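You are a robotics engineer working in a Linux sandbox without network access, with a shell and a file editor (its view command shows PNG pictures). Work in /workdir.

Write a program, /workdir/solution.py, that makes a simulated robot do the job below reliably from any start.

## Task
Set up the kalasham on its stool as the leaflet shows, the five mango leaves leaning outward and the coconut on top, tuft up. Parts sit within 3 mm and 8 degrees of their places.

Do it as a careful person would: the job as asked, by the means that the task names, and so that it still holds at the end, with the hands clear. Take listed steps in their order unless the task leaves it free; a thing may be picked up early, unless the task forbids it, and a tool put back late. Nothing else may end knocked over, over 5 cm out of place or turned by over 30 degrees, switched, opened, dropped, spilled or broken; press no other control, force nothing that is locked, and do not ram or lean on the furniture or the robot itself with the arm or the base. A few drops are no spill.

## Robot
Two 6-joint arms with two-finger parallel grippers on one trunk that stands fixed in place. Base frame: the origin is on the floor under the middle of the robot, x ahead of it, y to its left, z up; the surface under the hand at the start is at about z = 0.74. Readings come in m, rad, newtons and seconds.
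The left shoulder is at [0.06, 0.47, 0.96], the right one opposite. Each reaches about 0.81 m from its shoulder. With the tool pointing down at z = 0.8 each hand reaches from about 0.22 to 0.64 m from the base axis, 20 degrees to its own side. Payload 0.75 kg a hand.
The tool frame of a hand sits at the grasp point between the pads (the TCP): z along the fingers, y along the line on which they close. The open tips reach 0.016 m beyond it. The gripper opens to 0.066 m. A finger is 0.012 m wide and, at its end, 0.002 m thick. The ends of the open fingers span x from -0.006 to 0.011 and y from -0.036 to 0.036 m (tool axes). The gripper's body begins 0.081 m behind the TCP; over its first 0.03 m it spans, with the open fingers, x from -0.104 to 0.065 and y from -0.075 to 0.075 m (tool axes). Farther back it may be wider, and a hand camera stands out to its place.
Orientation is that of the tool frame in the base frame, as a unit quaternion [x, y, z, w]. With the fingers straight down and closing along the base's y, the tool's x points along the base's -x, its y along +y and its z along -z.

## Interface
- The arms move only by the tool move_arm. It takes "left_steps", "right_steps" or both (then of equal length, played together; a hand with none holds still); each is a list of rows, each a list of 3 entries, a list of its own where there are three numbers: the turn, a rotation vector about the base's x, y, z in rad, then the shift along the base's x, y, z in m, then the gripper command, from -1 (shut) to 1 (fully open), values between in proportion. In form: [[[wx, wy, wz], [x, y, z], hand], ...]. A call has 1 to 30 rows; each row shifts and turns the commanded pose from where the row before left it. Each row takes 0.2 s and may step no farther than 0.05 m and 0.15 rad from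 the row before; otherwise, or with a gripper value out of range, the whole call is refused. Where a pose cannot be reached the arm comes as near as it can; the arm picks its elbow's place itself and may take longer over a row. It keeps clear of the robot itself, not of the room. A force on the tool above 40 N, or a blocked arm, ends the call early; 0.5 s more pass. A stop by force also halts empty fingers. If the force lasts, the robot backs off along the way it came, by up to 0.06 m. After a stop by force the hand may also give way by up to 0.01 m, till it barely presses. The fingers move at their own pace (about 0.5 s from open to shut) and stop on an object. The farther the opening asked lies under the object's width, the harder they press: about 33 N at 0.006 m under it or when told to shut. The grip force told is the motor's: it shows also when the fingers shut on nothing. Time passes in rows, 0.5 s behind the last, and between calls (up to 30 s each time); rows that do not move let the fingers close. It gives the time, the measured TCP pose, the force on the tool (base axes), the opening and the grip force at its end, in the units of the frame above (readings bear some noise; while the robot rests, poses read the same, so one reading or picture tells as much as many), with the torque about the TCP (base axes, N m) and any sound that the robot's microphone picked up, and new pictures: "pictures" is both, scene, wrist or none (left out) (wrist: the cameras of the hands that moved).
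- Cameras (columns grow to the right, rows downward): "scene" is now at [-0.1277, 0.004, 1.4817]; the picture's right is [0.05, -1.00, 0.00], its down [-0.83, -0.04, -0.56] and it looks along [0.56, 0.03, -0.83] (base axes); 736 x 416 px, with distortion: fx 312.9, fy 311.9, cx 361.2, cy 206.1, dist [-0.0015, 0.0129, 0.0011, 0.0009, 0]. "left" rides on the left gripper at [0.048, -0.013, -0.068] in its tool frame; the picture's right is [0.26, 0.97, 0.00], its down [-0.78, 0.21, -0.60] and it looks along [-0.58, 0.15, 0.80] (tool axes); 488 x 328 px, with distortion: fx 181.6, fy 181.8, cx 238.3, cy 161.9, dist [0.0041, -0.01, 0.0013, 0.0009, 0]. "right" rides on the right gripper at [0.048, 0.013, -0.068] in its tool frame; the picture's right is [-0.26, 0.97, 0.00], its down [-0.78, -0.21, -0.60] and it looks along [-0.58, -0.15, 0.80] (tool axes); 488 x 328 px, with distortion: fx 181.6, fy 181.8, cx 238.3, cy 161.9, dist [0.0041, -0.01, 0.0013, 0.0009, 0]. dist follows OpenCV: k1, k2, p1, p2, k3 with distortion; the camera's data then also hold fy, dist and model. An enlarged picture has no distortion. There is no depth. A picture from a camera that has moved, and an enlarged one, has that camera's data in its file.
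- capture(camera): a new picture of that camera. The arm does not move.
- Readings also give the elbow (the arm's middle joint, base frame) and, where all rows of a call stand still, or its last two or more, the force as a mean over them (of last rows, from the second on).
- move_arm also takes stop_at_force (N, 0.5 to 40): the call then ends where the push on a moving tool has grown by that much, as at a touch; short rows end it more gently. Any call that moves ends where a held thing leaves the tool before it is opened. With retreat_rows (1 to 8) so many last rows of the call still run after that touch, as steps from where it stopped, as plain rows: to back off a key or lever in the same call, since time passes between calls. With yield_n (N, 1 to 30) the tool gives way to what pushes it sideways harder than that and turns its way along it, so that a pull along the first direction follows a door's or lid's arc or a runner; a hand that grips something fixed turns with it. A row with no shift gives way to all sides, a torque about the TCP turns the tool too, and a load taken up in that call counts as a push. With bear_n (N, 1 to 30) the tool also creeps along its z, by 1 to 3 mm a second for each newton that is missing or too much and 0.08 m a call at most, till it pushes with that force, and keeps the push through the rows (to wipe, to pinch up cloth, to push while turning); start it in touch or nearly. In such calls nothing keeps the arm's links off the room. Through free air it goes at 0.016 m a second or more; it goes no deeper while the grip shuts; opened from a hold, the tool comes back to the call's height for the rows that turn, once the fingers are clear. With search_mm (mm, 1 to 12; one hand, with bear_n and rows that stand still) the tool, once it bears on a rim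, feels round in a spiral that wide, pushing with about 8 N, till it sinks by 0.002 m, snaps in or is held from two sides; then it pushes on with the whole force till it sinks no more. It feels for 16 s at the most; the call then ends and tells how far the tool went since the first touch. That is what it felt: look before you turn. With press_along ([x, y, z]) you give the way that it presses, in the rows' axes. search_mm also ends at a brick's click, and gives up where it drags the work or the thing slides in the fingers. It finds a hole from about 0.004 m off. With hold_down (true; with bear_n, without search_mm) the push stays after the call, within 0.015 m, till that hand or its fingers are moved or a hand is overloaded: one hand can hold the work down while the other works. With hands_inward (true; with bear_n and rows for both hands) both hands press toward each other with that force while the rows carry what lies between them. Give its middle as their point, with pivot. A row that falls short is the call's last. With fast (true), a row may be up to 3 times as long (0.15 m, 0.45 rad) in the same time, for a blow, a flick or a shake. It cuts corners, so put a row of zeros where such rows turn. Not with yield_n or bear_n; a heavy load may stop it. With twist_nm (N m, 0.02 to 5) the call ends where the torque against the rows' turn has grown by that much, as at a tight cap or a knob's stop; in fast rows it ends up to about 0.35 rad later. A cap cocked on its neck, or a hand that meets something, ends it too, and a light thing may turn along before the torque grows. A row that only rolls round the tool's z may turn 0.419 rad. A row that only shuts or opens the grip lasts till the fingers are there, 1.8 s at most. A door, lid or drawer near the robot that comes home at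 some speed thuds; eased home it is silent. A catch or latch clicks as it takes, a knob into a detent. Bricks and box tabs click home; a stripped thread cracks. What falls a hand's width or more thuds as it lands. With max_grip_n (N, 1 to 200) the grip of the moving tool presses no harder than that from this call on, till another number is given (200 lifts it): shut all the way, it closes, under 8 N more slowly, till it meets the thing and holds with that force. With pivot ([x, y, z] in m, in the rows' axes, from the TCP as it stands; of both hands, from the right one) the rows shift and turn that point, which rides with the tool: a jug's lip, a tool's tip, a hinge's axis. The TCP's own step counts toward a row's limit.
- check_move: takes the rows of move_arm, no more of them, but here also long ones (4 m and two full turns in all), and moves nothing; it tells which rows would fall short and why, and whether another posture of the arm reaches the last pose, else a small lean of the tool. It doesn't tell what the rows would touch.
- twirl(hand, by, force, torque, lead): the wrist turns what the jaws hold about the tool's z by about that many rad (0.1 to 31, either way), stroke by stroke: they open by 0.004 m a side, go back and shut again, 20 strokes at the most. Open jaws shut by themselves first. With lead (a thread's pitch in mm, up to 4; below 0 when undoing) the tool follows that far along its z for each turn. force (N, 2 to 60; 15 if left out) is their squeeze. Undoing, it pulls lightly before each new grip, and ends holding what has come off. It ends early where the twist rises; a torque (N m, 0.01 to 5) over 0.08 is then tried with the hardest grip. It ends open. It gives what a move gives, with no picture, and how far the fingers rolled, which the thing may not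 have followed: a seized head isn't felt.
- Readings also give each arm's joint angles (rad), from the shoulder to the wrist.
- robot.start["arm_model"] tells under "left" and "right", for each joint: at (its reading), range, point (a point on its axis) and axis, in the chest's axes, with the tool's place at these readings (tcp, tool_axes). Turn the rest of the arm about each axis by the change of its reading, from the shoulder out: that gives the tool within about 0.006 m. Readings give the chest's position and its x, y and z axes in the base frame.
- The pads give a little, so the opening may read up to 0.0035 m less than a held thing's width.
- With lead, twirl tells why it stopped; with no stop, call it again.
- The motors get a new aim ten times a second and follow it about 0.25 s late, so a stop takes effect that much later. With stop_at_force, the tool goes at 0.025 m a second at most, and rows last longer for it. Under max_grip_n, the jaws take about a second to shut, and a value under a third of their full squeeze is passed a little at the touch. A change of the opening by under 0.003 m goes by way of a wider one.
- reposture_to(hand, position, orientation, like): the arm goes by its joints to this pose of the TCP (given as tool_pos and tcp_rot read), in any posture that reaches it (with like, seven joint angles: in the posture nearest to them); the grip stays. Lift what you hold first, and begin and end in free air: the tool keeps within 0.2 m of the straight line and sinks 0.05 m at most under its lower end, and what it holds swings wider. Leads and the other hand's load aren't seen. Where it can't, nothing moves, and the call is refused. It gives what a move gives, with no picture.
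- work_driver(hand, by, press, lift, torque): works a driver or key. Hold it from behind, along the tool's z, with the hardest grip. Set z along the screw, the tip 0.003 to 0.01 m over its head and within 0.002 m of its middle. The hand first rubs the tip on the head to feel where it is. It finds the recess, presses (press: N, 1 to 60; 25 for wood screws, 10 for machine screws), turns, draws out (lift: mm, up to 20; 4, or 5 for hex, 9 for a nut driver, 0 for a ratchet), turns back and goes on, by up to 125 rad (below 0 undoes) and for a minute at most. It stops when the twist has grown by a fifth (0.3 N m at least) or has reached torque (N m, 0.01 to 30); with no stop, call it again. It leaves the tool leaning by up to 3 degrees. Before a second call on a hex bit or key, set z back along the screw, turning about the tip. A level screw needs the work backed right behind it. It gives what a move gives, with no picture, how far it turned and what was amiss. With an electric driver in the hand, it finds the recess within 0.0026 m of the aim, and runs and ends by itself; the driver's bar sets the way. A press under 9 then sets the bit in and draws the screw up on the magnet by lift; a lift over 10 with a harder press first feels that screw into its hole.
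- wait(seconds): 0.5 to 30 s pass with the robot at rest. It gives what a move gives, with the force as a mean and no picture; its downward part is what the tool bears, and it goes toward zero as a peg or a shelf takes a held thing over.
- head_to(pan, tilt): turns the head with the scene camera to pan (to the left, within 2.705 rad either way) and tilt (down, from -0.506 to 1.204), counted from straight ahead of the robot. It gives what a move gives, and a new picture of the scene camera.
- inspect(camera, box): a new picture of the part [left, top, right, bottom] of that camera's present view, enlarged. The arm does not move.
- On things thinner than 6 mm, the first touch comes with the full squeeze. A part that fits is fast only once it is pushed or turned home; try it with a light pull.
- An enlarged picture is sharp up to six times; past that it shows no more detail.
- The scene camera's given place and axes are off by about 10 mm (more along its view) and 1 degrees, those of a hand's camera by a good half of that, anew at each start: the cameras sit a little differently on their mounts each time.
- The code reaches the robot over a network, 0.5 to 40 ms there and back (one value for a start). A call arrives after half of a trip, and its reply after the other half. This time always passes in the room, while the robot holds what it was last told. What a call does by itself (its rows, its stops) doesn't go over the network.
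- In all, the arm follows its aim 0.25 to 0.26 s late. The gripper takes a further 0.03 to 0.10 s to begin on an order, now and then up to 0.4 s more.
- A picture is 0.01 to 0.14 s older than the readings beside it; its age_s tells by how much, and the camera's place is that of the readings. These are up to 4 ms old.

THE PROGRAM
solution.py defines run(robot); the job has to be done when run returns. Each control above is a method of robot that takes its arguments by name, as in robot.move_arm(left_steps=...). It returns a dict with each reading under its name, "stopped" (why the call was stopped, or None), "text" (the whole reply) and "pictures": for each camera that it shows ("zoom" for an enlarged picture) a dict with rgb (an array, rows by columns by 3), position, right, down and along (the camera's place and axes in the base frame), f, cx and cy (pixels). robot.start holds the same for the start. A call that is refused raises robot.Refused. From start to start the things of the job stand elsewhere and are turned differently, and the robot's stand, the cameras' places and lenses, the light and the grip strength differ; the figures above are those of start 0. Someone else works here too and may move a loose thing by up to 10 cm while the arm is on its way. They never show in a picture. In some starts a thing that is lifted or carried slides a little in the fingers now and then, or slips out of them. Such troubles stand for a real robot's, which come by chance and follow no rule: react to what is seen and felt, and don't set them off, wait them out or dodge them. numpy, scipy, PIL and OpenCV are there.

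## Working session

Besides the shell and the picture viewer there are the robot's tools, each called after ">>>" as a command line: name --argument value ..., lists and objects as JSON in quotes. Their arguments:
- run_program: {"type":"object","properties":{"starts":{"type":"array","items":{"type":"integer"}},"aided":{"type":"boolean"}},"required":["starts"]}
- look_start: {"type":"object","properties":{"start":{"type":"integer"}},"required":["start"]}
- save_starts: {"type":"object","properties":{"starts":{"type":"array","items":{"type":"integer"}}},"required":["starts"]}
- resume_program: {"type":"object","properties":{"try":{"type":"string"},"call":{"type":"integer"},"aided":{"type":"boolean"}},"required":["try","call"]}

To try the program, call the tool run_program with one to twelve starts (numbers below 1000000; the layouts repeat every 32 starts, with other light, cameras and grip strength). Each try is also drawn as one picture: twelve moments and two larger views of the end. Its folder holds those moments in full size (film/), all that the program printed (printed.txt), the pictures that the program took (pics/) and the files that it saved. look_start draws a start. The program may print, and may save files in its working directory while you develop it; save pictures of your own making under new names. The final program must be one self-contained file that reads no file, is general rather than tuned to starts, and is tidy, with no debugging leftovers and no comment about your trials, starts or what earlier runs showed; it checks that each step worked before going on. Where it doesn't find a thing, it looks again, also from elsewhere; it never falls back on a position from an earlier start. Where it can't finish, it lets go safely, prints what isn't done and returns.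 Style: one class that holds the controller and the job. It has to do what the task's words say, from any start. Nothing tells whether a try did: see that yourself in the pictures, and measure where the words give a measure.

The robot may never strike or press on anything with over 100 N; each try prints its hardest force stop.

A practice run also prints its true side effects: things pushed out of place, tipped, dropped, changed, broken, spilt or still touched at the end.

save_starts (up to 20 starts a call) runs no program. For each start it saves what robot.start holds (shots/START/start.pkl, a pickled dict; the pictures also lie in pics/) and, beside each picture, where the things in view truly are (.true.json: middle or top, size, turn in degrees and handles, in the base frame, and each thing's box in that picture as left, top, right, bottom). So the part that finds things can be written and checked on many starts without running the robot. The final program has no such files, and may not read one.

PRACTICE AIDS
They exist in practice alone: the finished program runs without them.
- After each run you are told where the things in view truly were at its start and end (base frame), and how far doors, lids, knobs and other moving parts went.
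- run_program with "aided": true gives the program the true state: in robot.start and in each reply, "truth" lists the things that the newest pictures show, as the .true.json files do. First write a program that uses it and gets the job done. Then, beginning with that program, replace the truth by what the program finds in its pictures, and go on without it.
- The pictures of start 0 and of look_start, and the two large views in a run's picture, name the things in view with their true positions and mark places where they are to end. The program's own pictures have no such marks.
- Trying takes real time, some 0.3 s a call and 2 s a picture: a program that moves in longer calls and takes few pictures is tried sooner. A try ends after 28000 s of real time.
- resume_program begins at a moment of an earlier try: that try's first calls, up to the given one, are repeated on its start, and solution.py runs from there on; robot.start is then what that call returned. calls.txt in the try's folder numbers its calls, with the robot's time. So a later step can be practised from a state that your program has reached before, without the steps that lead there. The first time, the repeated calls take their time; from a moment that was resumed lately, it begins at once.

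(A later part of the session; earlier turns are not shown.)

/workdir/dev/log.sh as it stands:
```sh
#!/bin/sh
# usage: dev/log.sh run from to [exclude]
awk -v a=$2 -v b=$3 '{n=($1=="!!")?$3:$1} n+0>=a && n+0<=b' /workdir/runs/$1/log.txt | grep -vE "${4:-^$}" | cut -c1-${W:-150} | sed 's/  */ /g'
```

```bash
cd /workdir && cat src/t_job.py src/z_run.py src/m_core.py
```

```text
    # ------------------------------------------------------------ the job

    def on_stool(self, name):
        return length((self.middle(name) - self.at['stool'][:3, 3])[:2]) < 0.1 and self.middle(name)[2] > self.at['stool'][2, 3]

    def easiest(self, names):
        return min(names, key=lambda name: self.best_grasp(name, self.at[name])[0]) if len(names) > 1 else names[0]

    def fetch(self, name):
        """Gets the part, or one like it, into a hand."""
        for hand in HANDS:
            self.rest(hand)
        self.follow_stool()
        alike = [other for other in PARTS if kind_of(other) == kind_of(name) and other not in self.done]
        if not any(other in self.at for other in alike):
            self.search(name)
        known = [other for other in alike if other in self.at]
        known = [other for other in known if self.on_stool(other)] or self.locate(self.easiest(known))
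        if not known:
            raise Setback(f'the {kind_of(name)} is not where it was')
        name = self.easiest(known)
        if name in ROUND and self.at[name][2, 2] < 0.5 and self.best_grasp(name, self.at[name], loyalty=0)[0] > DETOUR + 1.5:
            if turn := self.best_swivel(name):
                return self.swivel(name, turn)
        misses = sum(length(spot - self.middle(name)) < 40 * MM for spot in self.misses)
        if name in LEAVES and self.at[name][2, 2] < 0.97 and not self.on_stool(name):
            cost = self.best_grasp(name, self.at[name], loyalty=0)[0] + 3 * misses
            if cost > 10:
                after, hand, stroke = self.best_push(name)
                if after < cost - 2:
                    self.misses.clear()
                    return self.push_leaf(name, hand, stroke)
        self.misses.append(self.middle(name))
        self.take(name)
        self.misses.pop()

    def clear_early(self):
        """Takes up a leaf that the stack would bar, so that it is put elsewhere. Gives whether it took one."""
        for leaf in filter(self.soon_barred, LEAVES):
            if self.clearings < 5:
                self.clearings += 1
                for found in filter(self.soon_barred, self.locate(leaf)):
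                    self.take(found)
                    return True
        return False

    def advance(self, name):
        """Takes the job one step toward having a part in its place."""
        self.relays.clear()
        hand = next((hand for hand in HANDS if self.held[hand]), None)
        if hand is None and name == 'marigold' and name not in self.at:
            # Before it is sought on the table: it may be round the pot's neck already.
            self.at[name] = self.seats(name)[0]
            self.count_done(name)
            self.review()
            if name in self.at:
                return None
        above = [other for other in self.done if stage(other) > stage(name) and other != 'marigold']
        if hand is None and self.round_neck(name):
            return self.centre_marigold()
        if hand is None:
            return self.take(above[-1]) if above else self.clear_early() or self.fetch(name)
        held, G = self.held[hand]
        if stage(held) != stage(name):
            return self.put_down(hand)
        seats = self.next_seats(held)
        cost, = self.placing(hand, held, inverse(G)[None], np.array([self.width(hand)]))
        cost += self.carrying(hand, held, self.wanted[hand], seats @ inverse(G))
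        seat = seats[cost.argmin()]
        if cost.min() == np.inf:
            if kind_of(held) not in ('leaf', 'collar') or not self.pass_over(hand):
                self.put_down(hand)
        elif self.bring(hand, seat):
            posts = self.posts_for(hand, seat)
            self.place(hand, seat, posts)
            self.count_done(held)
            if not self.seated(held, posts):
                raise Setback(f'the {kind_of(held)} does not sit well')

    def turn_crown(self, views):
        """Finds how the collar is turned, together with the leaves that stand in it."""
        crown = ['collar'] + [leaf for leaf in LEAVES if leaf in self.done]
        views, centre = self.veiled(views, *crown), self.at['collar'][:3, 3]

        def match(turn):
            frames = [turned(self.at[name], turn * UP, centre) for name in crown]
            results, _ = fit([(self.shape(name), T, doubt(MM, 1.5 * DEG)) for name, T in zip(crown, frames)], views, False)
            return np.mean([result['match'] for result in results]) + 0.03 * (turn == 0)

        turn = max(np.arange(-8, 8) * 4.5 * DEG, key=match)
        self.at.update({name: turned(self.at[name], turn * UP, centre) for name in crown})

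    def judge(self, name, views):
        """Measures a part that should be in its place. Gives whether it sits well, or None if it isn't there."""
        support = SEATS[kind_of(name)].support
        if support not in self.at or name == 'pot' and 'ring' not in self.at:
            return None
        if name == 'collar':
            self.turn_crown(views)
        self.at[name] = self.seat_for(name) if name in LEAVES else levelled(self.at[name], self.seat_for(name))
        shown = [outline(view, self.shape(name), self.at[name])[0] for view in self.veiled(views, name)]
        if sum(map(len, shown)) < 45:
            return True
        laden = name == 'pot' and 'collar' in self.done
        spreads = {name: doubt(2.5 * MM, (0.5 if laden else 4) * DEG), support: doubt(0.5 * MM, 0.2 * DEG)}
        others = [] if any(stage(other) > stage(name) for other in self.done) else hanging(name, self.at[name])
        worth, _ = self.measure(spreads, self.veiled(views, name, support), 5, others)
        return self.sits_well(name) if worth > SURE else None

    def review(self):
        """Measures the stool and all that stands on it; what is amiss in three looks counts as not done."""
        free = [hand for hand in HANDS if not self.held[hand]]
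        for hand in free:
            self.rest(hand)
        self.follow_stool()
        doubtful, askew = sorted(self.done, key=stage), {}
        for _ in range(3):
            if not doubtful:
                break
            hand = max(free, key=lambda hand: SIDE[hand] * self.at['stool'][1, 3] + self.random.uniform(0, 0.1))
            top = [name for name in doubtful if stage(name) >= stage(doubtful[-1]) - 1]
            posts = self.lookouts(hand, [(self.shape(name), self.at[name]) for name in top],
                                  np.mean([self.at[name][:3, 3] for name in top], 0),
                                  self.solids(*top) + self.limbs(OTHER[hand]) + self.loads())
            views = self.looks(posts, np.vstack([self.extent(name) for name in ['stool'] + self.done]))
            self.rest(hand)
            for name in list(doubtful):
                verdict = self.judge(name, views)
                if verdict:
                    doubtful.remove(name)
                elif verdict is not None:
                    askew[name] = self.at[name]
        highest = max([stage(name) for name in self.done if name not in doubtful], default=0)
        for name in doubtful:
            # What bears a part that sits well must be there, even if it can't be made out.
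            if name in askew or name in LEAVES or stage(name) >= highest:
                self.done.remove(name)
                del self.at[name]
        self.at.update({name: T for name, T in askew.items() if name not in self.done})

    def recover(self):
        """After a setback: finds out what the hands still hold and what still stands."""
        for hand in HANDS:
            if self.empty(hand):
                self.held[hand] = None
            elif not self.held[hand] and not self.opening[hand]:
                self.let_go(hand, self.width(hand) + 10 * MM)
        if all(self.held.values()):
            giver = min(HANDS, key=self.width)
            self.let_go(giver, self.width(giver) + 12 * MM)
        for hand in HANDS:
            if self.held[hand]:
                self.rest(OTHER[hand])
                self.rest(hand)
                if not self.check_load(hand):
                    self.put_down(hand)
        self.review()

    def work(self):
        """Goes on till all sits well, or till it has been set back too often."""
        setbacks, shaken, reviewed = 0, False, set()
        for _ in range(150):
            try:
                todo = [name for name in PARTS if name not in self.done]
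                if not self.ready:
                    self.prepare()
                elif shaken:
                    self.recover()
                    shaken, reviewed = False, set(self.done)
                elif todo in ([], ['coconut']) and reviewed != set(self.done):
                    self.review()
                    reviewed = set(self.done)
                elif todo:
                    self.advance(todo[0])
                else:
                    break
            except (Setback, LookupError, ValueError) as setback:
                self.report(f'Setback: {setback}.')
                setbacks, shaken = setbacks + 1, self.ready
                if setbacks > self.patience:
                    break

    def finish(self):
        """Puts down what the hands still hold, takes them clear and tells how far the job has got."""
        for hand in HANDS:
            for _ in range(3):
                with suppress(Setback):
                    if self.held[hand]:
                        self.put_down(hand)
                    self.rest(hand)
                    break
        missing = [name for name in PARTS if name not in self.done]
        self.report('Not in place: ' + ', '.join(missing) + '.' if missing else 'The kalasham is set up.')

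    def report(self, text):
        print(text)


def run(robot):
    job = Kalasham(robot)
    job.work()
    job.finish()
# ---------------------------------------------------------------- the controller and the job

class Setback(Exception):
    """A step didn't work out; the job looks again and goes on from what it sees."""


class Kalasham:
    """Builds the kalasham: it looks, plans, moves, and checks each step in its pictures."""

    patience = 30

    def __init__(self, robot):
        self.robot, self.reply = robot, robot.start
        self.random = np.random.default_rng(1)
        self.lens = {name: robot.start['pictures'][name] for name in ('scene',) + HANDS}
        self.mount = {hand: inverse(self.read_frame(hand)) @ camera_frame(self.lens[hand]) for hand in HANDS}
        self.nominal = {hand: make_arm(hand, self.mount[hand]) for hand in HANDS}
        self.arm = dict(self.nominal)
        self.head = camera_frame(self.lens['scene'])
        self.opening = {hand: WIDEST for hand in HANDS}
        self.held, self.idle_force = dict.fromkeys(HANDS), dict.fromkeys(HANDS, 0)
        self.wanted, self.drag, self.aim = {}, {}, {}
        for hand in HANDS:
            self.start_over(hand)
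        self.shapes = make_shapes()
        self.grasps = {kind: make_grasps(kind, self.shapes[kind]) for kind in SEATS}
        self.at = dict(trunk=np.eye(4))
        self.white = {}
        self.done, self.latest, self.placings = [], None, dict.fromkeys(PARTS, 0)
        self.tried, self.misses, self.blanks = [], [], []
        self.relays, self.crowds = {}, {}
        self.clearings, self.ready = 0, False

    # ------------------------------------------------------------ readings and motion

    def read_frame(self, hand):
        return frame(Rotation.from_quat(self.reply[hand + '_tcp_rot']).as_matrix(), self.reply[hand + '_tool_pos'])

    def posture(self, hand, read=None):
        """The motor angles, from the tool's frame as it is read, which is finer than the joint readings."""
        joints = np.delete(self.reply[hand + '_joint angles'], 2) * np.where([1, 0, 0, 1, 0, 1], -SIDE[hand], 1)
        if abs(joints[4]) < 0.1:
            return joints
        read = self.read_frame(hand) if read is None else read
        return joints + wrap(postures(self.nominal[hand], read, np.sign(joints[4])) - joints)

    def tool(self, hand):
        """Where the tool really is."""
        return linkage(self.arm[hand], self.posture(hand))[0]

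    def width(self, hand):
        return self.reply[hand + '_grip_width']

    def empty(self, hand):
        """Whether the fingers are shut on nothing: on the thinnest blade they press harder than on each other."""
        return self.width(hand) < EMPTY and self.reply[hand + '_finger_force'] < 1.13 * self.idle_force[hand]

    def reach(self, hand, T):
        """The posture for a tool frame."""
        q = postures(self.arm[hand], T)
        if np.min(slack(q)) < -0.05:
            raise Setback(f'the {hand} hand cannot reach there')
        return q

    def asked(self, hand, q):
        """The frame to ask for, so that the soft joints come to a posture."""
        arm = self.nominal[hand]
        return linkage(arm, q + FRICTION * self.drag[hand] + SAG * levers(arm, q, -0.1 * UP))[0]

    def start_over(self, hand):
        """Takes the arm's present posture for the one that it was sent to."""
        self.wanted[hand], self.drag[hand] = self.posture(hand), np.zeros(6)
        self.learn(hand, 0)

    def learn(self, hand, share):
        """Allows for a share of the last miss in the moves that follow."""
        self.aim[hand] = self.asked(hand, self.wanted[hand] + share * (self.posture(hand) - self.wanted[hand]))

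    def play(self, hand, way, still=0, **options):
        """Sends postures as rows, one each, and then rows that stand still."""
        grip = float(np.clip(2 * self.opening[hand] / WIDEST - 1, -1, 1))
        rows = []
        for q in way:
            self.drag[hand] = np.clip(self.drag[hand] + (q - self.wanted[hand]) / 0.004, -1, 1)
            last, T = self.aim[hand], self.asked(hand, q)
            self.wanted[hand], self.aim[hand] = q, T
            turn, shift = rotvec(T[:3, :3] @ last[:3, :3].T), (T - last)[:3, 3]
            count = int(max(length(turn) / 0.148, length(shift) / 0.049)) + 1
            rows += [[(turn / count).tolist(), (shift / count).tolist(), grip]] * count
        rows += [[[0, 0, 0], [0, 0, 0], grip]] * still
        for first in range(0, len(rows), 30):
            try:
                self.reply = self.robot.move_arm(**{hand + '_steps': rows[first:first + 30]}, **options)
            except self.robot.Refused as refusal:
                self.start_over(hand)
                raise Setback(f'a move of the {hand} arm was refused') from refusal
            if self.reply['stopped'] or 'out of reach' in self.reply['text']:
                self.start_over(hand)
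                if 'left the tool' in self.reply['text']:
                    self.held[hand] = None
                raise Setback(f'the {hand} arm stopped: {self.reply["stopped"] or "out of reach"}')

    def paced(self, hand, corners, pace=1.0):
        """Postures a row apart along a way from the last one through the corners, eased at both ends."""
        corners = np.vstack([self.wanted[hand], corners])
        fine = np.vstack([np.linspace(a, b, 24, endpoint=False) for a, b in zip(corners, corners[1:])] + [corners[-1]])
        T = linkage(self.nominal[hand], fine)[0]
        turn = length(rotvec(T[1:, :3, :3] @ np.swapaxes(T[:-1, :3, :3], 1, 2)))
        cost = np.max([length(np.diff(T[:, :3, 3], axis=0)) / 0.04, turn / 0.13,
                       np.abs(np.diff(fine, axis=0)).max(1) / 0.16], 0) / pace
        done = np.r_[0, np.cumsum(cost + 1e-9)]
        count = int(np.ceil(done[-1] + 0.7))
        shares = np.minimum(0.5 + 0.5 * np.minimum(np.arange(count), np.arange(count)[::-1]), 1)
        shares = shares if shares.sum() >= done[-1] else np.r_[shares[:1], 1, shares[1:]]
        at = np.cumsum(shares) / shares.sum() * done[-1]
        return np.column_stack([np.interp(at, done, column) for column in fine.T])

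    def move(self, hand, corners, pace=1.0, still=0):
        self.play(hand, self.paced(hand, corners, pace), still)

    def glide(self, hand, *frames, pace=0.15, still=1):
        """Moves the tool slowly and straight through frames near by."""
        self.move(hand, self.reach(hand, np.array(frames)), pace, still)

    def miss(self, hand, goal, point):
        """How far a point that rides with the tool is from where a tool frame would have it."""
        return carry(self.tool(hand), point) - carry(goal, point)

    def settle(self, hand, goal, onward, point=FINGERTIP, limit=0.8 * MM):
        """Brings the tool exactly to a frame, each joint running up the way that it will go on."""
        q, line = self.reach(hand, goal), unit((onward - goal)[:3, 3])
        run_up = np.where(self.reach(hand, onward) > q, -RUN_UP, RUN_UP)
        sideways = self.across(hand, q, q + run_up, point, line)
        run_up = run_up * np.clip(6 * MM / sideways, 0.6, 1)
        for attempt in range(6):
            way = list(self.paced(hand, q + run_up, 0.4))
            self.play(hand, way + [q + run_up * share for share in (1, 0.65, 0.3, 0)], still=2)
            off = self.miss(hand, goal, point)
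            if length(off - 0.6 * line * (off @ line)) < limit * (1 + attempt / 8):
                break
            self.learn(hand, 1 if attempt == 0 else 0.6)

    def across(self, hand, a, b, point, line):
        return length(np.cross(np.diff(carry(linkage(self.arm[hand], [a, b])[0], point), axis=0)[0], line))

    def grip(self, hand, opening, **options):
        self.opening[hand] = min(opening, WIDEST)
        self.play(hand, [], still=5, **options)

    # ------------------------------------------------------------ looking

    def eye(self, camera):
        """A view without a picture: what the camera would show now."""
        blind = [part for hand in HANDS for part in self.limbs(hand)[:1 if hand == camera else None]]
        view = dict(lens_view(self.lens[camera], self.head), camera=camera, blind=blind,
                    doubt=VIEW_DOUBT[camera != 'scene'])
        if camera != 'scene':
            view.update(q=self.posture(camera), T=self.tool(camera) @ self.arm[camera]['mount'])
        return view

    def look(self, camera, points=None, box=None):
        """An enlarged picture that holds the points, as a view from where the camera really is."""
        eye = self.eye(camera)
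        size = np.array(eye['rgb'].shape[1::-1])
        if points is not None:
            uv = np.clip(project(eye, points), 0, size)
            half = np.clip(((uv.max(0) - uv.min(0)) / 2 / size).max(), 1 / 12, 0.5) * size
            middle = np.clip((uv.max(0) + uv.min(0)) / 2, half, size - half)
            box = np.r_[middle - half, middle + half]
        box = [int(round(x)) for x in ((0, 0, *size) if box is None else box)]
        picture = self.robot.inspect(camera=camera, box=box)['pictures']['zoom']
        return dict(eye, **lens_view(picture, eye['T']), white=self.white.get(camera))

    def overview(self):
        """The whole work area through the head's camera, put together from enlarged pictures."""
        size = np.array(self.lens['scene']['rgb'].shape[1::-1])
        uv = np.clip(project(self.eye('scene'), WORK_AREA), 0, size)
        tile = size // 4
        counts = np.ceil((uv.max(0) - uv.min(0)) / (tile - 4)).astype(int)
        low = np.minimum(uv.min(0), size - tile)
        high = np.maximum(uv.max(0) - tile, low)
        corners = np.column_stack(combinations(*[np.linspace(*span) for span in zip(low, high, counts)])).astype(int)
        return dict(mosaic([self.look('scene', box=np.r_[corner, corner + tile]) for corner in corners]), doubt=doubt(0, 0))
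```

```bash
cd /workdir && cat dev/t1.py dev/rec.py | head -250; sed -n 1,60p src/g_grasps.py
```

```text
def run(robot):
    k=Dev(Recorder(robot)); t0=time.process_time(); k.patience=12
    k.work(); k.finish(); k.say('cpu',time.process_time()-t0); print(len(k.done),'done')


# ======== development harness
import pickle, time, sys, os, traceback, copy
np.set_printoptions(precision=3, suppress=True, linewidth=170)
TRUE=dict(ring='pot ring',pot='kalasham pot',marigold='marigold',collar='collar',coconut='coconut',leaf='mango',stool='stool')
STATE=('arm','head','mount','nominal','at','held','opening','wanted','drag','aim','white','done','reply','lens','random')
class Recorder:
    def __init__(s,robot):
        s.robot=robot; s.start=robot.start; s.Refused=robot.Refused; s.n=0; s.file=open('log.pkl','wb'); s.truth={}; s.keep(robot.start); s.put('start',{},robot.start)
    def keep(s,r):
        if r.get('truth'): s.truth=r['truth']
    def put(s,name,kw,r):
        r=dict(r); r['pictures']={c:{k:v for k,v in p.items() if k!='rgb'} for c,p in r.get('pictures',{}).items()}
        pickle.dump((name,kw,r),s.file); s.file.flush()
    def __getattr__(s,name):
        def call(**kw):
            r=getattr(s.robot,name)(**kw); s.n+=1; s.put(name,kw,r); s.keep(r)
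            odd=[l for l in r.get('text','').split('\n') if 'reach' in l or 'sound' in l or 'hear' in l or 'microphone' in l]
            if r.get('stopped') or odd:
                with open('log.txt','a') as f: print('!! call',s.n,r.get('stopped'),odd,file=f)
            return r
        return call
def true(robot,name): return [t for t in robot.start['truth'] if name in t['name']]
def slim(view): return {k:v for k,v in view.items() if k not in('tones','blind','hsv')}
def drawn(view,items,size=330):
    im=np.ascontiguousarray(view['rgb'][...,::-1]); al=[outline(view,sh,T,[it for j,it in enumerate(items) if j!=k]) for k,(sh,T) in enumerate(items)]
    a=np.vstack([project(view,carry(T,sh['sparse'])) for sh,T in items]); a=np.clip(a,0,im.shape[1::-1]); c=(a.min(0)+a.max(0))/2; h=max((a.max(0)-a.min(0)).max()/2*1.25,20); k=size/2/h
    im=cv2.warpAffine(im,np.column_stack([k*np.eye(2),size/2-k*c]),(size,size),flags=cv2.INTER_CUBIC)
    for P,uv,n,kind in al:
        for p in uv: cv2.circle(im,tuple(int(x*16) for x in (p-c)*k+size/2),12,(255,255,0),-1,cv2.LINE_AA,4)
    return im
_mf,_ml=make_fingers,make_limb
def make_fingers(o): return dict(_mf(o),tag=('make_fingers',o))
def make_limb(a,b): return dict(_ml(a,b),tag=('make_limb',a,b))
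RATED=[]; _rated=rated
def rated(kind,shape,result,views):
    r=_rated(kind,shape,result,views); RATED.append((r,views)); return r
class Dev(Kalasham):
    def say(s,*a):
        with open('log.txt','a') as f: print('%4d %4.0fs'%(s.robot.n,s.reply['clock']),*a,file=f)
    def look(s,*a,**k):
        v=super().look(*a,**k); v['call']=s.robot.n; return v
    def packed(s,v):
        names={id(x):n for n,x in s.shapes.items()}
        d={k:v[k] for k in('T','f','c','camera','q','white','doubt','call') if k in v}
        d['blind']=[(names.get(id(x)) or x.get('tag',('make_housing',)),T) for x,T in v['blind']]
        if v['rgb'].shape[1]>800: d['rgb']=v['rgb']
        return d
    def state(s):
        d={k:getattr(s,k) for k in vars(s) if k not in('robot','shapes','grasps','crowds')}; d['reply']={k:v for k,v in s.reply.items() if k!='pictures'}
        d['lens']={c:dict(p,rgb=np.zeros(p['rgb'].shape[:2]+(0,),np.uint8)) for c,p in s.lens.items()}; return d
    def snap(s,tag,*args):
        os.makedirs('snap',exist_ok=True); pickle.dump((s.state(),args,s.robot.truth),open('snap/%04d_%s.pkl'%(s.robot.n,tag),'wb'))
    def versus(s,name):
        t=[x for x in s.robot.truth if TRUE.get(kind_of(name),'?') in x['name']]
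        if not t or not(name in s.at or s.holder(name)): return ''
        c=s.middle(name)+getattr(s,'gauge',0); x=min(t,key=lambda x:length(c-x['centre'])); T=s.where(name)
        return 'err%s tilt %.0f/%d'%(((c-x['centre'])*1000).round().astype(int),angle(T[:3,2],UP)/DEG,x['tilt'])
    def picture(s,tag,names,views):
        items=[(s.shape(n),s.where(n)) for n in names if n in s.at or s.holder(n)]
        if items: os.makedirs('fits',exist_ok=True); cv2.imwrite('fits/%04d_%s.jpg'%(s.robot.n,tag),np.hstack([drawn(v,items) for v in views]),[1,88])
    def best_rated(s,step=1):
        r=RATED[:]; RATED.clear(); i=max(range(0,len(r),step),key=lambda i:r[i][0]['worth']); return r[i:i+step],len(r)//step
    def measure(s,spreads,views,*a,**k):
        RATED.clear(); old={n:s.where(n) for n in spreads}; s.snap('measure',spreads,[s.packed(v) for v in views]); w=super().measure(spreads,views,*a,**k); R,tries=s.best_rated(len(spreads))
        for n,(r,v) in zip(spreads,R): s.say('  fit',n,'%.2f'%r['worth'],' '.join('%.2f/%d'%x for x in r['per_view']),'moved %.1fmm %.1f°'%(length(carry(old[n],s.shape(n)['middle'])-carry(r['T'],s.shape(n)['middle']))*1000,angle(old[n][:3,2],r['T'][:3,2])/DEG),s.versus(n))
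        s.picture(list(spreads)[0],spreads,R[0][1]); return w
    def measure_load(s,hand,*a):
        RATED.clear(); name,G=s.held[hand]; s.snap('load',hand); ok=super().measure_load(hand,*a); ((r,v),),tries=s.best_rated(); D=inverse(s.tool(hand))@r['T']
        s.say('  load',name,'%.2f'%r['worth'],' '.join('%.2f/%d'%x for x in r['per_view']),'tries',tries,'shift',((carry(D@inverse(G),FINGERTIP)-FINGERTIP)*1000).round(1),'turn',(rotvec((D@inverse(G))[:3,:3])/DEG).round(),'w %.1f'%(s.width(hand)*1000),s.versus(name))
        s.picture('load',[name],v); return ok
    def see(s,views,kind,near=None,least=0.4):
        RATED.clear(); s.snap('see',[s.packed(v) for v in views],kind,near); f=super().see(views,kind,near,least)
        w=lambda n:max([r['worth'] for r,_ in RATED if length(carry(r['T'],s.shape(n)['middle'])-s.middle(n))<1e-5],default=0)
        s.say('  see',kind,views[0]['camera'],[n+' %.2f '%w(n)+s.versus(n) for n in f]); s.picture('see'+kind,f,views); return f
    def misfit(s,name):
        m=super().misfit(name); T,S=s.where(name),s.seat_for(name); s.say('  misfit',name,((T-S)[:3,3]*1000).round(1),'%.1f°'%(m[2]/DEG)); return m
    def settle(s,hand,goal,onward,point=FINGERTIP,*a,**k):
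        n=s.robot.n; super().settle(hand,goal,onward,point,*a,**k); s.say('  settle x%d'%(s.robot.n-n),(s.miss(hand,goal,point)*1000).round(1))
    def grip(s,hand,opening,**k):
        goal=linkage(s.arm[hand],s.wanted[hand])[0]; a=s.miss(hand,goal,FINGERTIP); super().grip(hand,opening,**k)
        s.say('  grip',hand,'miss',(a*1000).round(1),'->',(s.miss(hand,goal,FINGERTIP)*1000).round(1),'w %.1f'%(s.width(hand)*1000),'F',s.reply[hand+'_finger_force'],'lean %.0f'%(angle(goal[:3,2],-UP)/DEG))
    def approach(s,hand,name,g): s.say('approach',hand,name,'w%.0f'%(g['width']*1000),'tip',(carry(g['at'],FINGERTIP)*1000).round(),'cost %.1f'%g['cost']); super().approach(hand,name,g)
    def place(s,hand,*a): s.say('place',hand,s.held[hand][0]); return super().place(hand,*a)
    def route(s,hand,goal,sway):
        r=super().route(hand,goal,sway)
        if r is None: s.say('  no route',hand,'%.0f'%(sway/DEG))
        return r
    def lookouts(s,*a,**k):
        p=super().lookouts(*a,**k); s.say('  posts',len(p)-1); return p
    def centre_marigold(s): s.say('CENTRE marigold'); return super().centre_marigold()
    def push_leaf(s,name,hand,st): s.say('PUSH',hand,name,s.middle(name).round(3),(st[-1]-st[0])[:2,3].round(3),'lean %.0f'%(angle(st[0][:3,2],-UP)/DEG),'z %.3f'%carry(st[0],FINGERTIP)[2]); return super().push_leaf(name,hand,st)
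    def swivel(s,name,turn): s.say('SWIVEL',name,'%.0f'%(turn/DEG)); return super().swivel(name,turn)
    def soon_barred(s,name):
        b=super().soon_barred(name)
        if b: s.say('BARRED',name,s.middle(name).round(3))
        return b
    def put_down(s,hand): s.say('put down',hand); return super().put_down(hand)
    def pass_over(s,hand): s.say('pass',hand); return super().pass_over(hand)
    def seated(s,name,*a):
        ok=super().seated(name,*a); s.say('SEATED' if ok else 'NOT SEATED',name,(s.offset(name)[:2]*1000).round(1) if name not in LEAVES else ''); return ok
    def calibrate(s):
        ok=super().calibrate(); t=[x for x in s.robot.start.get('truth',[]) if 'stool' in x['name']]
        if t: s.gauge=np.r_[(t[0]['centre']-s.at['stool'][:3,3])[:2],0]
        s.say('calibrated',ok,getattr(s,'gauge',None)); return ok
    def report(s,t):
        s.say('SETBACK' if 'Setback' in t else 'END',t)
        if sys.exc_info()[0] not in(None,Setback): s.say('!! CRASH',traceback.format_exc())
    def play(s,hand,way,still=0,**o):
        super().play(hand,way,still,**o)
        if sys._getframe(1).f_code.co_name=='draw_out': s.say('  draw',(s.tool(hand)[:3,3]*1000).round(1),s.reply[hand+'_contact_force'],s.reply[hand+'_finger_force'],'w %.1f'%(s.width(hand)*1000))
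    def review(s): s.snap('review'); s.say('review'); super().review(); s.say('reviewed',s.done)
    most=1250
    def advance(s,name):
        if s.robot.n>s.most: s.patience=0; raise Setback('too long')
        s.snap('advance',name); return super().advance(name)
# ---------------------------------------------------------------- grasps and seats

LEAVES = tuple(f'leaf{number}' for number in range(1, 6))
PARTS = ('ring', 'pot', 'marigold', 'collar') + LEAVES + ('coconut',)
HEAVY = ('pot', 'collar', 'coconut')
# The parts that may lie on their belly, and how far over its centre the open fingertips meet it.
ROUND = dict(pot=39 * MM, coconut=25 * MM)
FURNITURE = ('table', 'board', 'wall', 'trunk')
# For each part: what it sits on and how high; the heights over its seat at which it is lined up, has to be
# centred and is let go; how far over its seat it may stick and still slide in; how far it may lean as it goes in.
Seat = namedtuple('Seat', 'support height hover entry drop stuck lean')
SEATS = {kind: Seat(support, *np.array(sizes) * MM, lean * DEG) for kind, support, *sizes, lean in (
    ('ring', 'stool', 4.2, 11, 5, 0, 4.2, 2.0), ('pot', 'stool', 7.4, 13, 1, 0, 2.5, 1.0),
    ('marigold', 'pot', 72.8, 42, 35, 35, 0, 3.0), ('collar', 'pot', 83.4, 20, 2, 0, 2.5, 2.0),
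    ('leaf', 'collar', 18.0, 20, 11, 0, 7.5, 2.5), ('coconut', 'collar', 13.0, 14, 1, 0, 2.5, 1.5))}
SOCKETS = frame(spin(2, np.arange(5) * 72 * DEG)) @ frame(p=(44.5 * MM, 0, 0))
FINGERTIP = np.array([3, 0, 16]) * MM
STANDOFF, LIFT = 60 * MM, 60 * MM
DETOUR, FULL_GRIP = 4.0, 200


def kind_of(name):
    return name.rstrip('0123456789')


def stage(name):
    """The step of the leaflet that a part belongs to."""
    return list(SEATS).index(kind_of(name))


def back(T, distance):
    """Tool frames drawn back along their fingers."""
    return T @ frame(p=-distance * UP)


def raised(T, height):
    return shifted(T, height * UP)


def levelled(T, seat):
    """A frame brought onto a seat by the least turn."""
    return frame(swing(T[:3, 2], seat[:3, 2]) @ T[:3, :3], seat[:3, 3])


def paired(name, shift, turn):
    """The doubts about a part and about what it sits on."""
    support = SEATS[kind_of(name)].support
    return {name: doubt(shift, turn), support: doubt(1.5 * MM, 0.3 * DEG if support == 'stool' else DEG)}


def hanging(name, seat):
    """Frames in which a part that goes round or into the pot's neck may have caught on its lip."""
    rim, *tilts = dict(marigold=(44, 17, 28), collar=(32, 10)).get(name, (0,))
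    return [turned(seat, np.cross(UP, way) * tilt * DEG, seat[:3, 3] + rim * MM * way)
            for tilt in tilts for way in heading(np.arange(10) * 36 * DEG)]


def symmetries(kind):
    """The turns that leave a part looking the same."""
    count = dict(leaf=1, collar=5).get(kind, 24)
```

```bash
cd /workdir && dev/log.sh 035_start322 95 310 "fit|posts|settle" | cut -c1-150 | head -90
```

```text
 99 157s reviewed []
 100 162s place left ring
 239 370s SETBACK Setback: the ring does not go into its place.
 243 380s load ring 0.76 0.79/56 0.80/136 tries 1 shift [ 0.2 -0.1 -0. ] turn [-0. 1. 0.] w 5.8 err[-1 0 0] tilt 0/0
 243 380s review
 244 380s reviewed []
 245 386s place left ring
```

```bash
cd /workdir && for s in 327 328 343 322; do echo == $s; grep -n "SETB\|!!" runs/035_start$s/log.txt | cut -c1-200; done
```

```text
== 327
88: 169  278s SETBACK Setback: the marigold does not sit well.
193: 315  539s SETBACK Setback: the leaf and the collar cannot be made out together.
== 328
18:  74  159s SETBACK Setback: the fingers shut to 0 mm instead of 8.
104: 212  365s SETBACK Setback: the marigold does not sit well.
167: 313  532s SETBACK Setback: the leaf is not where it was.
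230: 411  741s SETBACK Setback: the leaf and the collar cannot be made out together.
315: 564 1097s SETBACK Setback: the leaf does not go into its place.
== 343
174:!! call 357 None ["right hand out of reach, approached as far as the arm can: row 18 (row 18: the arm would meet the robot's body; short by 0.003 m and 0.017 rad)"]
175: 357  692s SETBACK Setback: the right arm stopped: out of reach.
198: 375  742s SETBACK Setback: the leaf and the collar cannot be made out together.
221: 396  801s SETBACK Setback: the leaf and the collar cannot be made out together.
== 322
26:  81  146s SETBACK Setback: the ring and the stool cannot be made out together.
90: 239  370s SETBACK Setback: the ring does not go into its place.
216: 472  743s SETBACK Setback: the fingers shut to 2 mm instead of 8.
360: 733 1229s SETBACK Setback: the leaf does not go into its place.
```

```bash
cd /workdir && sed -n 20,92p runs/035_start322/log.txt | grep -v settle | cut -c1-130; echo; sed -n 183,200p runs/035_start327/log.txt | cut -c1-150; echo; sed -n 222,236p runs/035_start328/log.txt | cut -c1-150; echo;  sed -n 190,228p runs/035_start343/log.txt | cut -c1-150
```

```text
  76  141s   fit ring 0.74 0.64/36 0.85/54 0.82/116 moved 1.7mm 0.7° err[0 0 2] tilt 1/1
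  76  141s   fit stool 0.57 0.69/125 0.85/63 0.24/99 moved 0.3mm 0.1° err[48 22  0] tilt 0/0
  81  146s   fit ring 0.75 0.62/37 0.85/57 0.86/121 moved 1.5mm 0.3° err[0 0 1] tilt 1/1
  81  146s   fit stool 0.40 0.38/108 0.46/63 0.37/100 moved 2.6mm 0.1° err[48 22  0] tilt 0/0
  81  146s SETBACK Setback: the ring and the stool cannot be made out together.
  85  157s   load ring 0.85 0.88/55 0.92/108 tries 1 shift [-0.1  0.4 -0.2] turn [ 0.  0. -1.] w 5.8 err[-1  1  0] tilt 1/2
  85  157s review
  86  157s   fit stool 0.34 0.34/235 moved 8.2mm 0.0° err[48 22  0] tilt 0/0
  99  157s   fit stool 0.74 0.75/234 moved 0.7mm 0.0° err[0 0 0] tilt 0/0
  99  157s reviewed []
 100  162s   posts 1
 100  162s place left ring
 105  170s   fit ring 0.75 0.67/62 0.80/55 0.85/136 moved 1.6mm 0.3° err[0 0 1] tilt 1/1
 105  170s   fit stool 0.75 0.72/133 0.91/66 0.71/152 moved 0.2mm 0.1° err[0 0 0] tilt 0/0
 113  181s   fit ring 0.74 0.65/62 0.76/54 0.82/134 moved 1.8mm 0.1° err[-1  0  0] tilt 1/1
 113  181s   fit stool 0.80 0.69/120 0.89/50 0.87/129 moved 0.5mm 0.0° err[0 0 0] tilt 0/0
 117  183s   fit ring 0.73 0.68/60 0.76/55 0.79/134 moved 0.3mm 0.1° err[-1  0  0] tilt 1/1
 117  183s   fit stool 0.81 0.69/116 0.94/45 0.89/112 moved 0.6mm 0.1° err[0 0 0] tilt 0/0
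 117  183s   misfit ring [ 0.5 -1.3  6.1] 1.0°
 127  197s   fit ring 0.73 0.64/62 0.74/57 0.83/137 moved 0.6mm 0.4° err[0 0 1] tilt 1/1
 127  197s   fit stool 0.79 0.68/126 0.85/64 0.89/119 moved 1.8mm 0.0° err[0 0 0] tilt 0/0
 135  208s   fit ring 0.72 0.65/62 0.70/55 0.81/136 moved 0.4mm 0.3° err[-1  0  0] tilt 1/1
 135  208s   fit stool 0.74 0.67/127 0.75/61 0.82/130 moved 0.3mm 0.1° err[0 0 0] tilt 0/0
 139  211s   fit ring 0.72 0.66/62 0.68/55 0.83/136 moved 0.2mm 0.2° err[0 0 0] tilt 1/1
 139  211s   fit stool 0.83 0.69/114 0.92/55 0.96/90 moved 0.1mm 0.0° err[0 0 0] tilt 0/0
 139  211s   misfit ring [ 1.4 -3.3  6.5] 1.1°
 144  215s   fit ring 0.73 0.68/62 0.71/55 0.83/136 moved 0.4mm 0.9° err[-1  0  0] tilt 2/2
 144  215s   fit stool 0.79 0.69/128 0.86/55 0.87/132 moved 0.1mm 0.0° err[0 0 0] tilt 0/0
 148  217s   fit ring 0.74 0.70/62 0.71/55 0.81/136 moved 0.3mm 0.3° err[0 1 0] tilt 2/2
 148  217s   fit stool 0.84 0.70/118 0.96/45 0.94/116 moved 0.1mm 0.0° err[0 0 0] tilt 0/0
 148  217s   misfit ring [ 0.3 -0.7  5.1] 1.8°
 149  219s   posts 2
 160  239s   fit ring 0.68 0.64/62 0.71/56 0.84/133 0.60/86 moved 1.0mm 0.3° err[-1  1  0] tilt 1/1
 160  239s   fit stool 0.74 0.69/123 0.92/54 0.78/145 0.67/151 moved 0.1mm 0.0° err[0 0 0] tilt 0/0
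 167  249s   fit ring 0.70 0.67/62 0.73/55 0.67/94 0.83/133 moved 0.8mm 0.2° err[-1  1  0] tilt 1/1
 167  249s   fit stool 0.75 0.69/115 0.86/51 0.67/143 0.86/122 moved 0.4mm 0.1° err[0 0 0] tilt 0/0
 167  249s   misfit ring [ 1.3 -1.6  6.1] 1.2°
 175  262s   fit ring 0.68 0.66/62 0.70/57 0.87/129 0.56/87 moved 1.0mm 0.4° err[0 2 0] tilt 1/1
 175  262s   fit stool 0.74 0.67/127 0.89/55 0.79/142 0.69/151 moved 0.2mm 0.0° err[0 0 0] tilt 0/0
 182  273s   fit ring 0.70 0.70/62 0.72/56 0.64/95 0.85/135 moved 0.8mm 0.3° err[0 1 0] tilt 1/1
 182  273s   fit stool 0.77 0.69/109 0.91/56 0.69/126 0.85/128 moved 0.1mm 0.0° err[0 0 0] tilt 0/0
 182  273s   misfit ring [-0.5 -3.9  6.4] 0.7°
 193  292s   fit ring 0.68 0.67/62 0.71/57 0.83/133 0.61/88 moved 0.2mm 0.2° err[0 1 0] tilt 1/1
 193  292s   fit stool 0.72 0.65/127 0.86/55 0.79/145 0.68/152 moved 0.2mm 0.0° err[0 0 0] tilt 0/0
 200  302s   fit ring 0.70 0.69/62 0.72/55 0.62/96 0.84/134 moved 0.3mm 0.2° err[0 1 0] tilt 1/1
 200  302s   fit stool 0.73 0.68/112 0.85/51 0.64/138 0.85/123 moved 0.1mm 0.0° err[0 1 0] tilt 0/0
 200  302s   misfit ring [-0.  -2.6  6.3] 0.7°
 201  304s   posts 2
 214  329s   fit ring 0.67 0.65/62 0.66/57 0.76/139 0.70/114 moved 1.6mm 0.3° err[-1  2  0] tilt 1/1
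 214  329s   fit stool 0.76 0.67/125 0.76/60 0.87/109 0.75/110 moved 1.4mm 0.1° err[0 0 0] tilt 0/0
 222  342s   fit ring 0.68 0.61/64 0.62/57 0.79/115 0.77/138 moved 1.7mm 1.1° err[0 1 0] tilt 2/1
 222  342s   fit stool 0.80 0.71/128 0.83/67 0.84/116 0.87/106 moved 0.4mm 0.1° err[0 0 0] tilt 0/0
 231  358s   fit ring 0.69 0.66/61 0.68/54 0.74/138 0.77/116 moved 0.9mm 0.8° err[0 2 0] tilt 1/1
 231  358s   fit stool 0.78 0.67/123 0.90/52 0.88/99 0.74/117 moved 0.3mm 0.1° err[0 0 0] tilt 0/0
 238  368s   fit ring 0.72 0.70/61 0.69/55 0.86/118 0.73/134 moved 1.2mm 0.2° err[-1  1  0] tilt 0/0
 238  368s   fit stool 0.80 0.66/113 0.89/56 0.84/93 0.87/105 moved 0.1mm 0.1° err[0 0 0] tilt 0/0
 238  368s   misfit ring [ 1.3 -4.   6.6] 0.4°
 239  370s SETBACK Setback: the ring does not go into its place.
 243  380s   load ring 0.76 0.79/56 0.80/136 tries 1 shift [ 0.2 -0.1 -0. ] turn [-0.  1.  0.] w 5.8 err[-1  0  0] tilt 0/0
 243  380s review

 297  497s approach right leaf4 w2 tip [30.  0. 63.] cost 2.3
 301  509s   fit leaf4 0.81 0.95/74 0.92/40 moved 2.1mm 1.3° err[1 0 0] tilt 66/66
 303  514s   settle x1 [-0.5  1.   0.3]
 305  517s   grip right miss [-0.   0.8  0.5] -> [ 2.3 -0.4  2.2] w 2.3 F 32.3 lean 42
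 308  520s   load leaf4 0.55 0.74/35 0.85/6 tries 13 shift [-0.1 -0.2  0.4] turn [-1. 12. -1.] w 2.3 err[ 1  0 -2] tilt 88/74
 310  532s   posts 1
 310  532s place right leaf4
 311  534s   settle x1 [-1.3  0.5  1.7]
 315  539s   fit leaf4 0.18 0.34/88 0.53/36 0.09/81 moved 2.5mm 1.5° err[1 0 0] tilt 2/15
 315  539s   fit collar 0.65 0.71/361 0.76/67 0.61/336 moved 0.3mm 0.3° err[0 0 1] tilt 1/0
 315  539s SETBACK Setback: the leaf and the collar cannot be made out together.
 319  547s   load leaf4 0.64 0.58/37 0.80/85 tries 1 shift [-1.  -0.2  0.3] turn [  0. -18.   0.] w 2.3 err[0 0 0] tilt 15/15
 319  547s review
 320  547s   fit stool 0.70 0.71/141 moved 0.3mm 0.0° err[-2  1  1] tilt 0/0
 320  547s   posts 2
 326  563s   fit ring 0.71 0.86/22 0.71/31 0.00/0 moved 0.7mm 1.4° err[0 0 1] tilt 1/0
 326  563s   fit stool 0.76 0.72/141 0.74/107 0.98/42 moved 0.2mm 0.0° err[-2  1  1] tilt 0/0
 326  563s   misfit ring [ 0.4 -0.1 -0.4] 1.4°

 395  708s   fit leaf3 0.55 0.72/58 0.79/51 0.53/40 moved 3.7mm 0.2° err[-2 -4 -1] tilt 1/2
 395  708s   fit collar 0.62 0.77/251 0.66/274 0.60/300 moved 1.9mm 0.2° err[-1  0  1] tilt 0/0
 398  716s   settle x3 [-0.2 -0.4  0.4]
 403  725s   fit leaf3 0.48 0.69/59 0.37/63 0.72/55 moved 0.7mm 0.6° err[-2 -4 -1] tilt 2/2
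 403  725s   fit collar 0.63 0.77/252 0.61/293 0.66/272 moved 0.2mm 0.1° err[-1  0  1] tilt 0/0
 406  732s   settle x3 [-0.6 -0.2 -0.8]
 411  741s   fit leaf3 0.42 0.63/60 0.66/55 0.27/62 moved 1.6mm 0.9° err[-1 -4 -1] tilt 2/1
 411  741s   fit collar 0.62 0.76/265 0.66/271 0.61/286 moved 0.4mm 0.0° err[-1  0  1] tilt 0/0
 411  741s SETBACK Setback: the leaf and the collar cannot be made out together.
 415  748s   load leaf3 0.51 0.49/26 0.76/60 tries 13 shift [-0.2  0.   0.6] turn [-4. -5. -0.] w 1.6 err[ 0  0 -1] tilt 2/1
 415  748s review
 416  748s   fit stool 0.72 0.72/140 moved 0.2mm 0.0° err[-1  0  1] tilt 0/0
 416  748s   posts 2
 423  772s   fit pot 0.53 0.74/71 0.68/53 0.82/36 moved 2.2mm 0.1° err[0 0 0] tilt 0/0
 423  772s   fit stool 0.75 0.76/137 0.77/107 0.72/53 moved 0.1mm 0.0° err[-1  0  1] tilt 0/0

 366  713s   fit collar 0.77 0.77/358 0.83/354 moved 0.2mm 0.0° err[0 0 1] tilt 1/0
 366  713s   misfit leaf1 [-0.2  0.7  0.1] 3.5°
 366  713s reviewed ['ring', 'pot', 'marigold', 'collar', 'leaf1']
 368  724s   posts 2
 368  724s place left leaf3
 369  727s   settle x1 [ 1.8 -0.3  3.4]
 375  742s   fit leaf3 0.44 0.40/24 0.45/56 0.76/48 moved 1.6mm 2.3° err[ 1 -1 -2] tilt 1/2
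 375  742s   fit collar 0.64 0.69/318 0.67/289 0.69/314 moved 0.6mm 0.3° err[0 0 1] tilt 0/0
 375  742s SETBACK Setback: the leaf and the collar cannot be made out together.
 381  759s   load leaf3 0.88 0.95/41 0.00/0 tries 1 shift [ 0.2 -0.  -0.1] turn [-1. -0.  0.] w 32.1 err[ 1  2 -2] tilt 2/2
 381  759s review
 382  759s   fit stool 0.76 0.76/158 moved 0.1mm 0.0° err[0 0 0] tilt 0/0
 382  759s   posts 1
 386  770s   fit pot 0.72 0.91/68 0.86/9 moved 1.5mm 0.0° err[1 0 0] tilt 0/0
 386  770s   fit stool 0.80 0.76/158 0.97/43 moved 0.1mm 0.0° err[0 0 0] tilt 0/0
 386  770s   misfit pot [-0.3 -0.9 -1.2] 0.0°
 386  770s   fit marigold 0.69 0.74/48 0.66/9 moved 0.3mm 0.1° err[ 1  0 -1] tilt 0/1
 386  770s   fit pot 0.64 0.91/68 0.79/3 moved 0.1mm 0.0° err[1 0 0] tilt 0/0
 386  770s   misfit marigold [-0.  -0.2 -0.2] 0.1°
 386  770s   fit collar 0.76 0.79/358 0.81/336 moved 1.7mm 0.5° err[0 0 1] tilt 1/0
 386  770s   fit pot 0.61 0.92/68 0.49/5 moved 0.1mm 0.0° err[1 0 0] tilt 0/0
 386  770s   misfit collar [-1.1 -0.1  1.2] 0.6°
 386  770s   fit leaf1 0.80 0.89/90 0.87/32 moved 3.4mm 3.2° err[-1  0  0] tilt 3/4
 386  770s   fit collar 0.76 0.79/359 0.81/334 moved 0.1mm 0.0° err[0 0 1] tilt 1/0
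 386  770s   misfit leaf1 [0.2 0.7 0. ] 3.4°
 386  770s reviewed ['ring', 'pot', 'marigold', 'collar', 'leaf1']
 388  779s   posts 2
 388  779s place left leaf3
 389  782s   settle x1 [0.1 1.  1.4]
 396  801s   fit leaf3 0.44 0.33/24 0.44/54 0.77/49 moved 1.3mm 0.9° err[ 1 -1 -1] tilt 1/1
 396  801s   fit collar 0.66 0.71/312 0.67/275 0.74/315 moved 0.4mm 0.2° err[-1  0  1] tilt 0/0
 396  801s SETBACK Setback: the leaf and the collar cannot be made out together.
 401  815s   load leaf3 0.85 0.95/40 0.00/0 tries 1 shift [ 0.2 -0.  -0.1] turn [-0. -0.  0.] w 32.1 err[ 2  2 -1] tilt 1/1
 401  815s review
 402  815s   fit stool 0.78 0.79/158 moved 0.1mm 0.0° err[0 0 0] tilt 0/0
 402  815s   posts 1
 406  827s   fit pot 0.68 0.89/68 0.79/28 moved 1.4mm 0.0° err[0 0 1] tilt 0/0
 406  827s   fit stool 0.81 0.80/158 0.85/60 moved 0.1mm 0.0° err[0 0 0] tilt 0/0
 406  827s   misfit pot [-1.  -1.  -0.3] 0.0°
```

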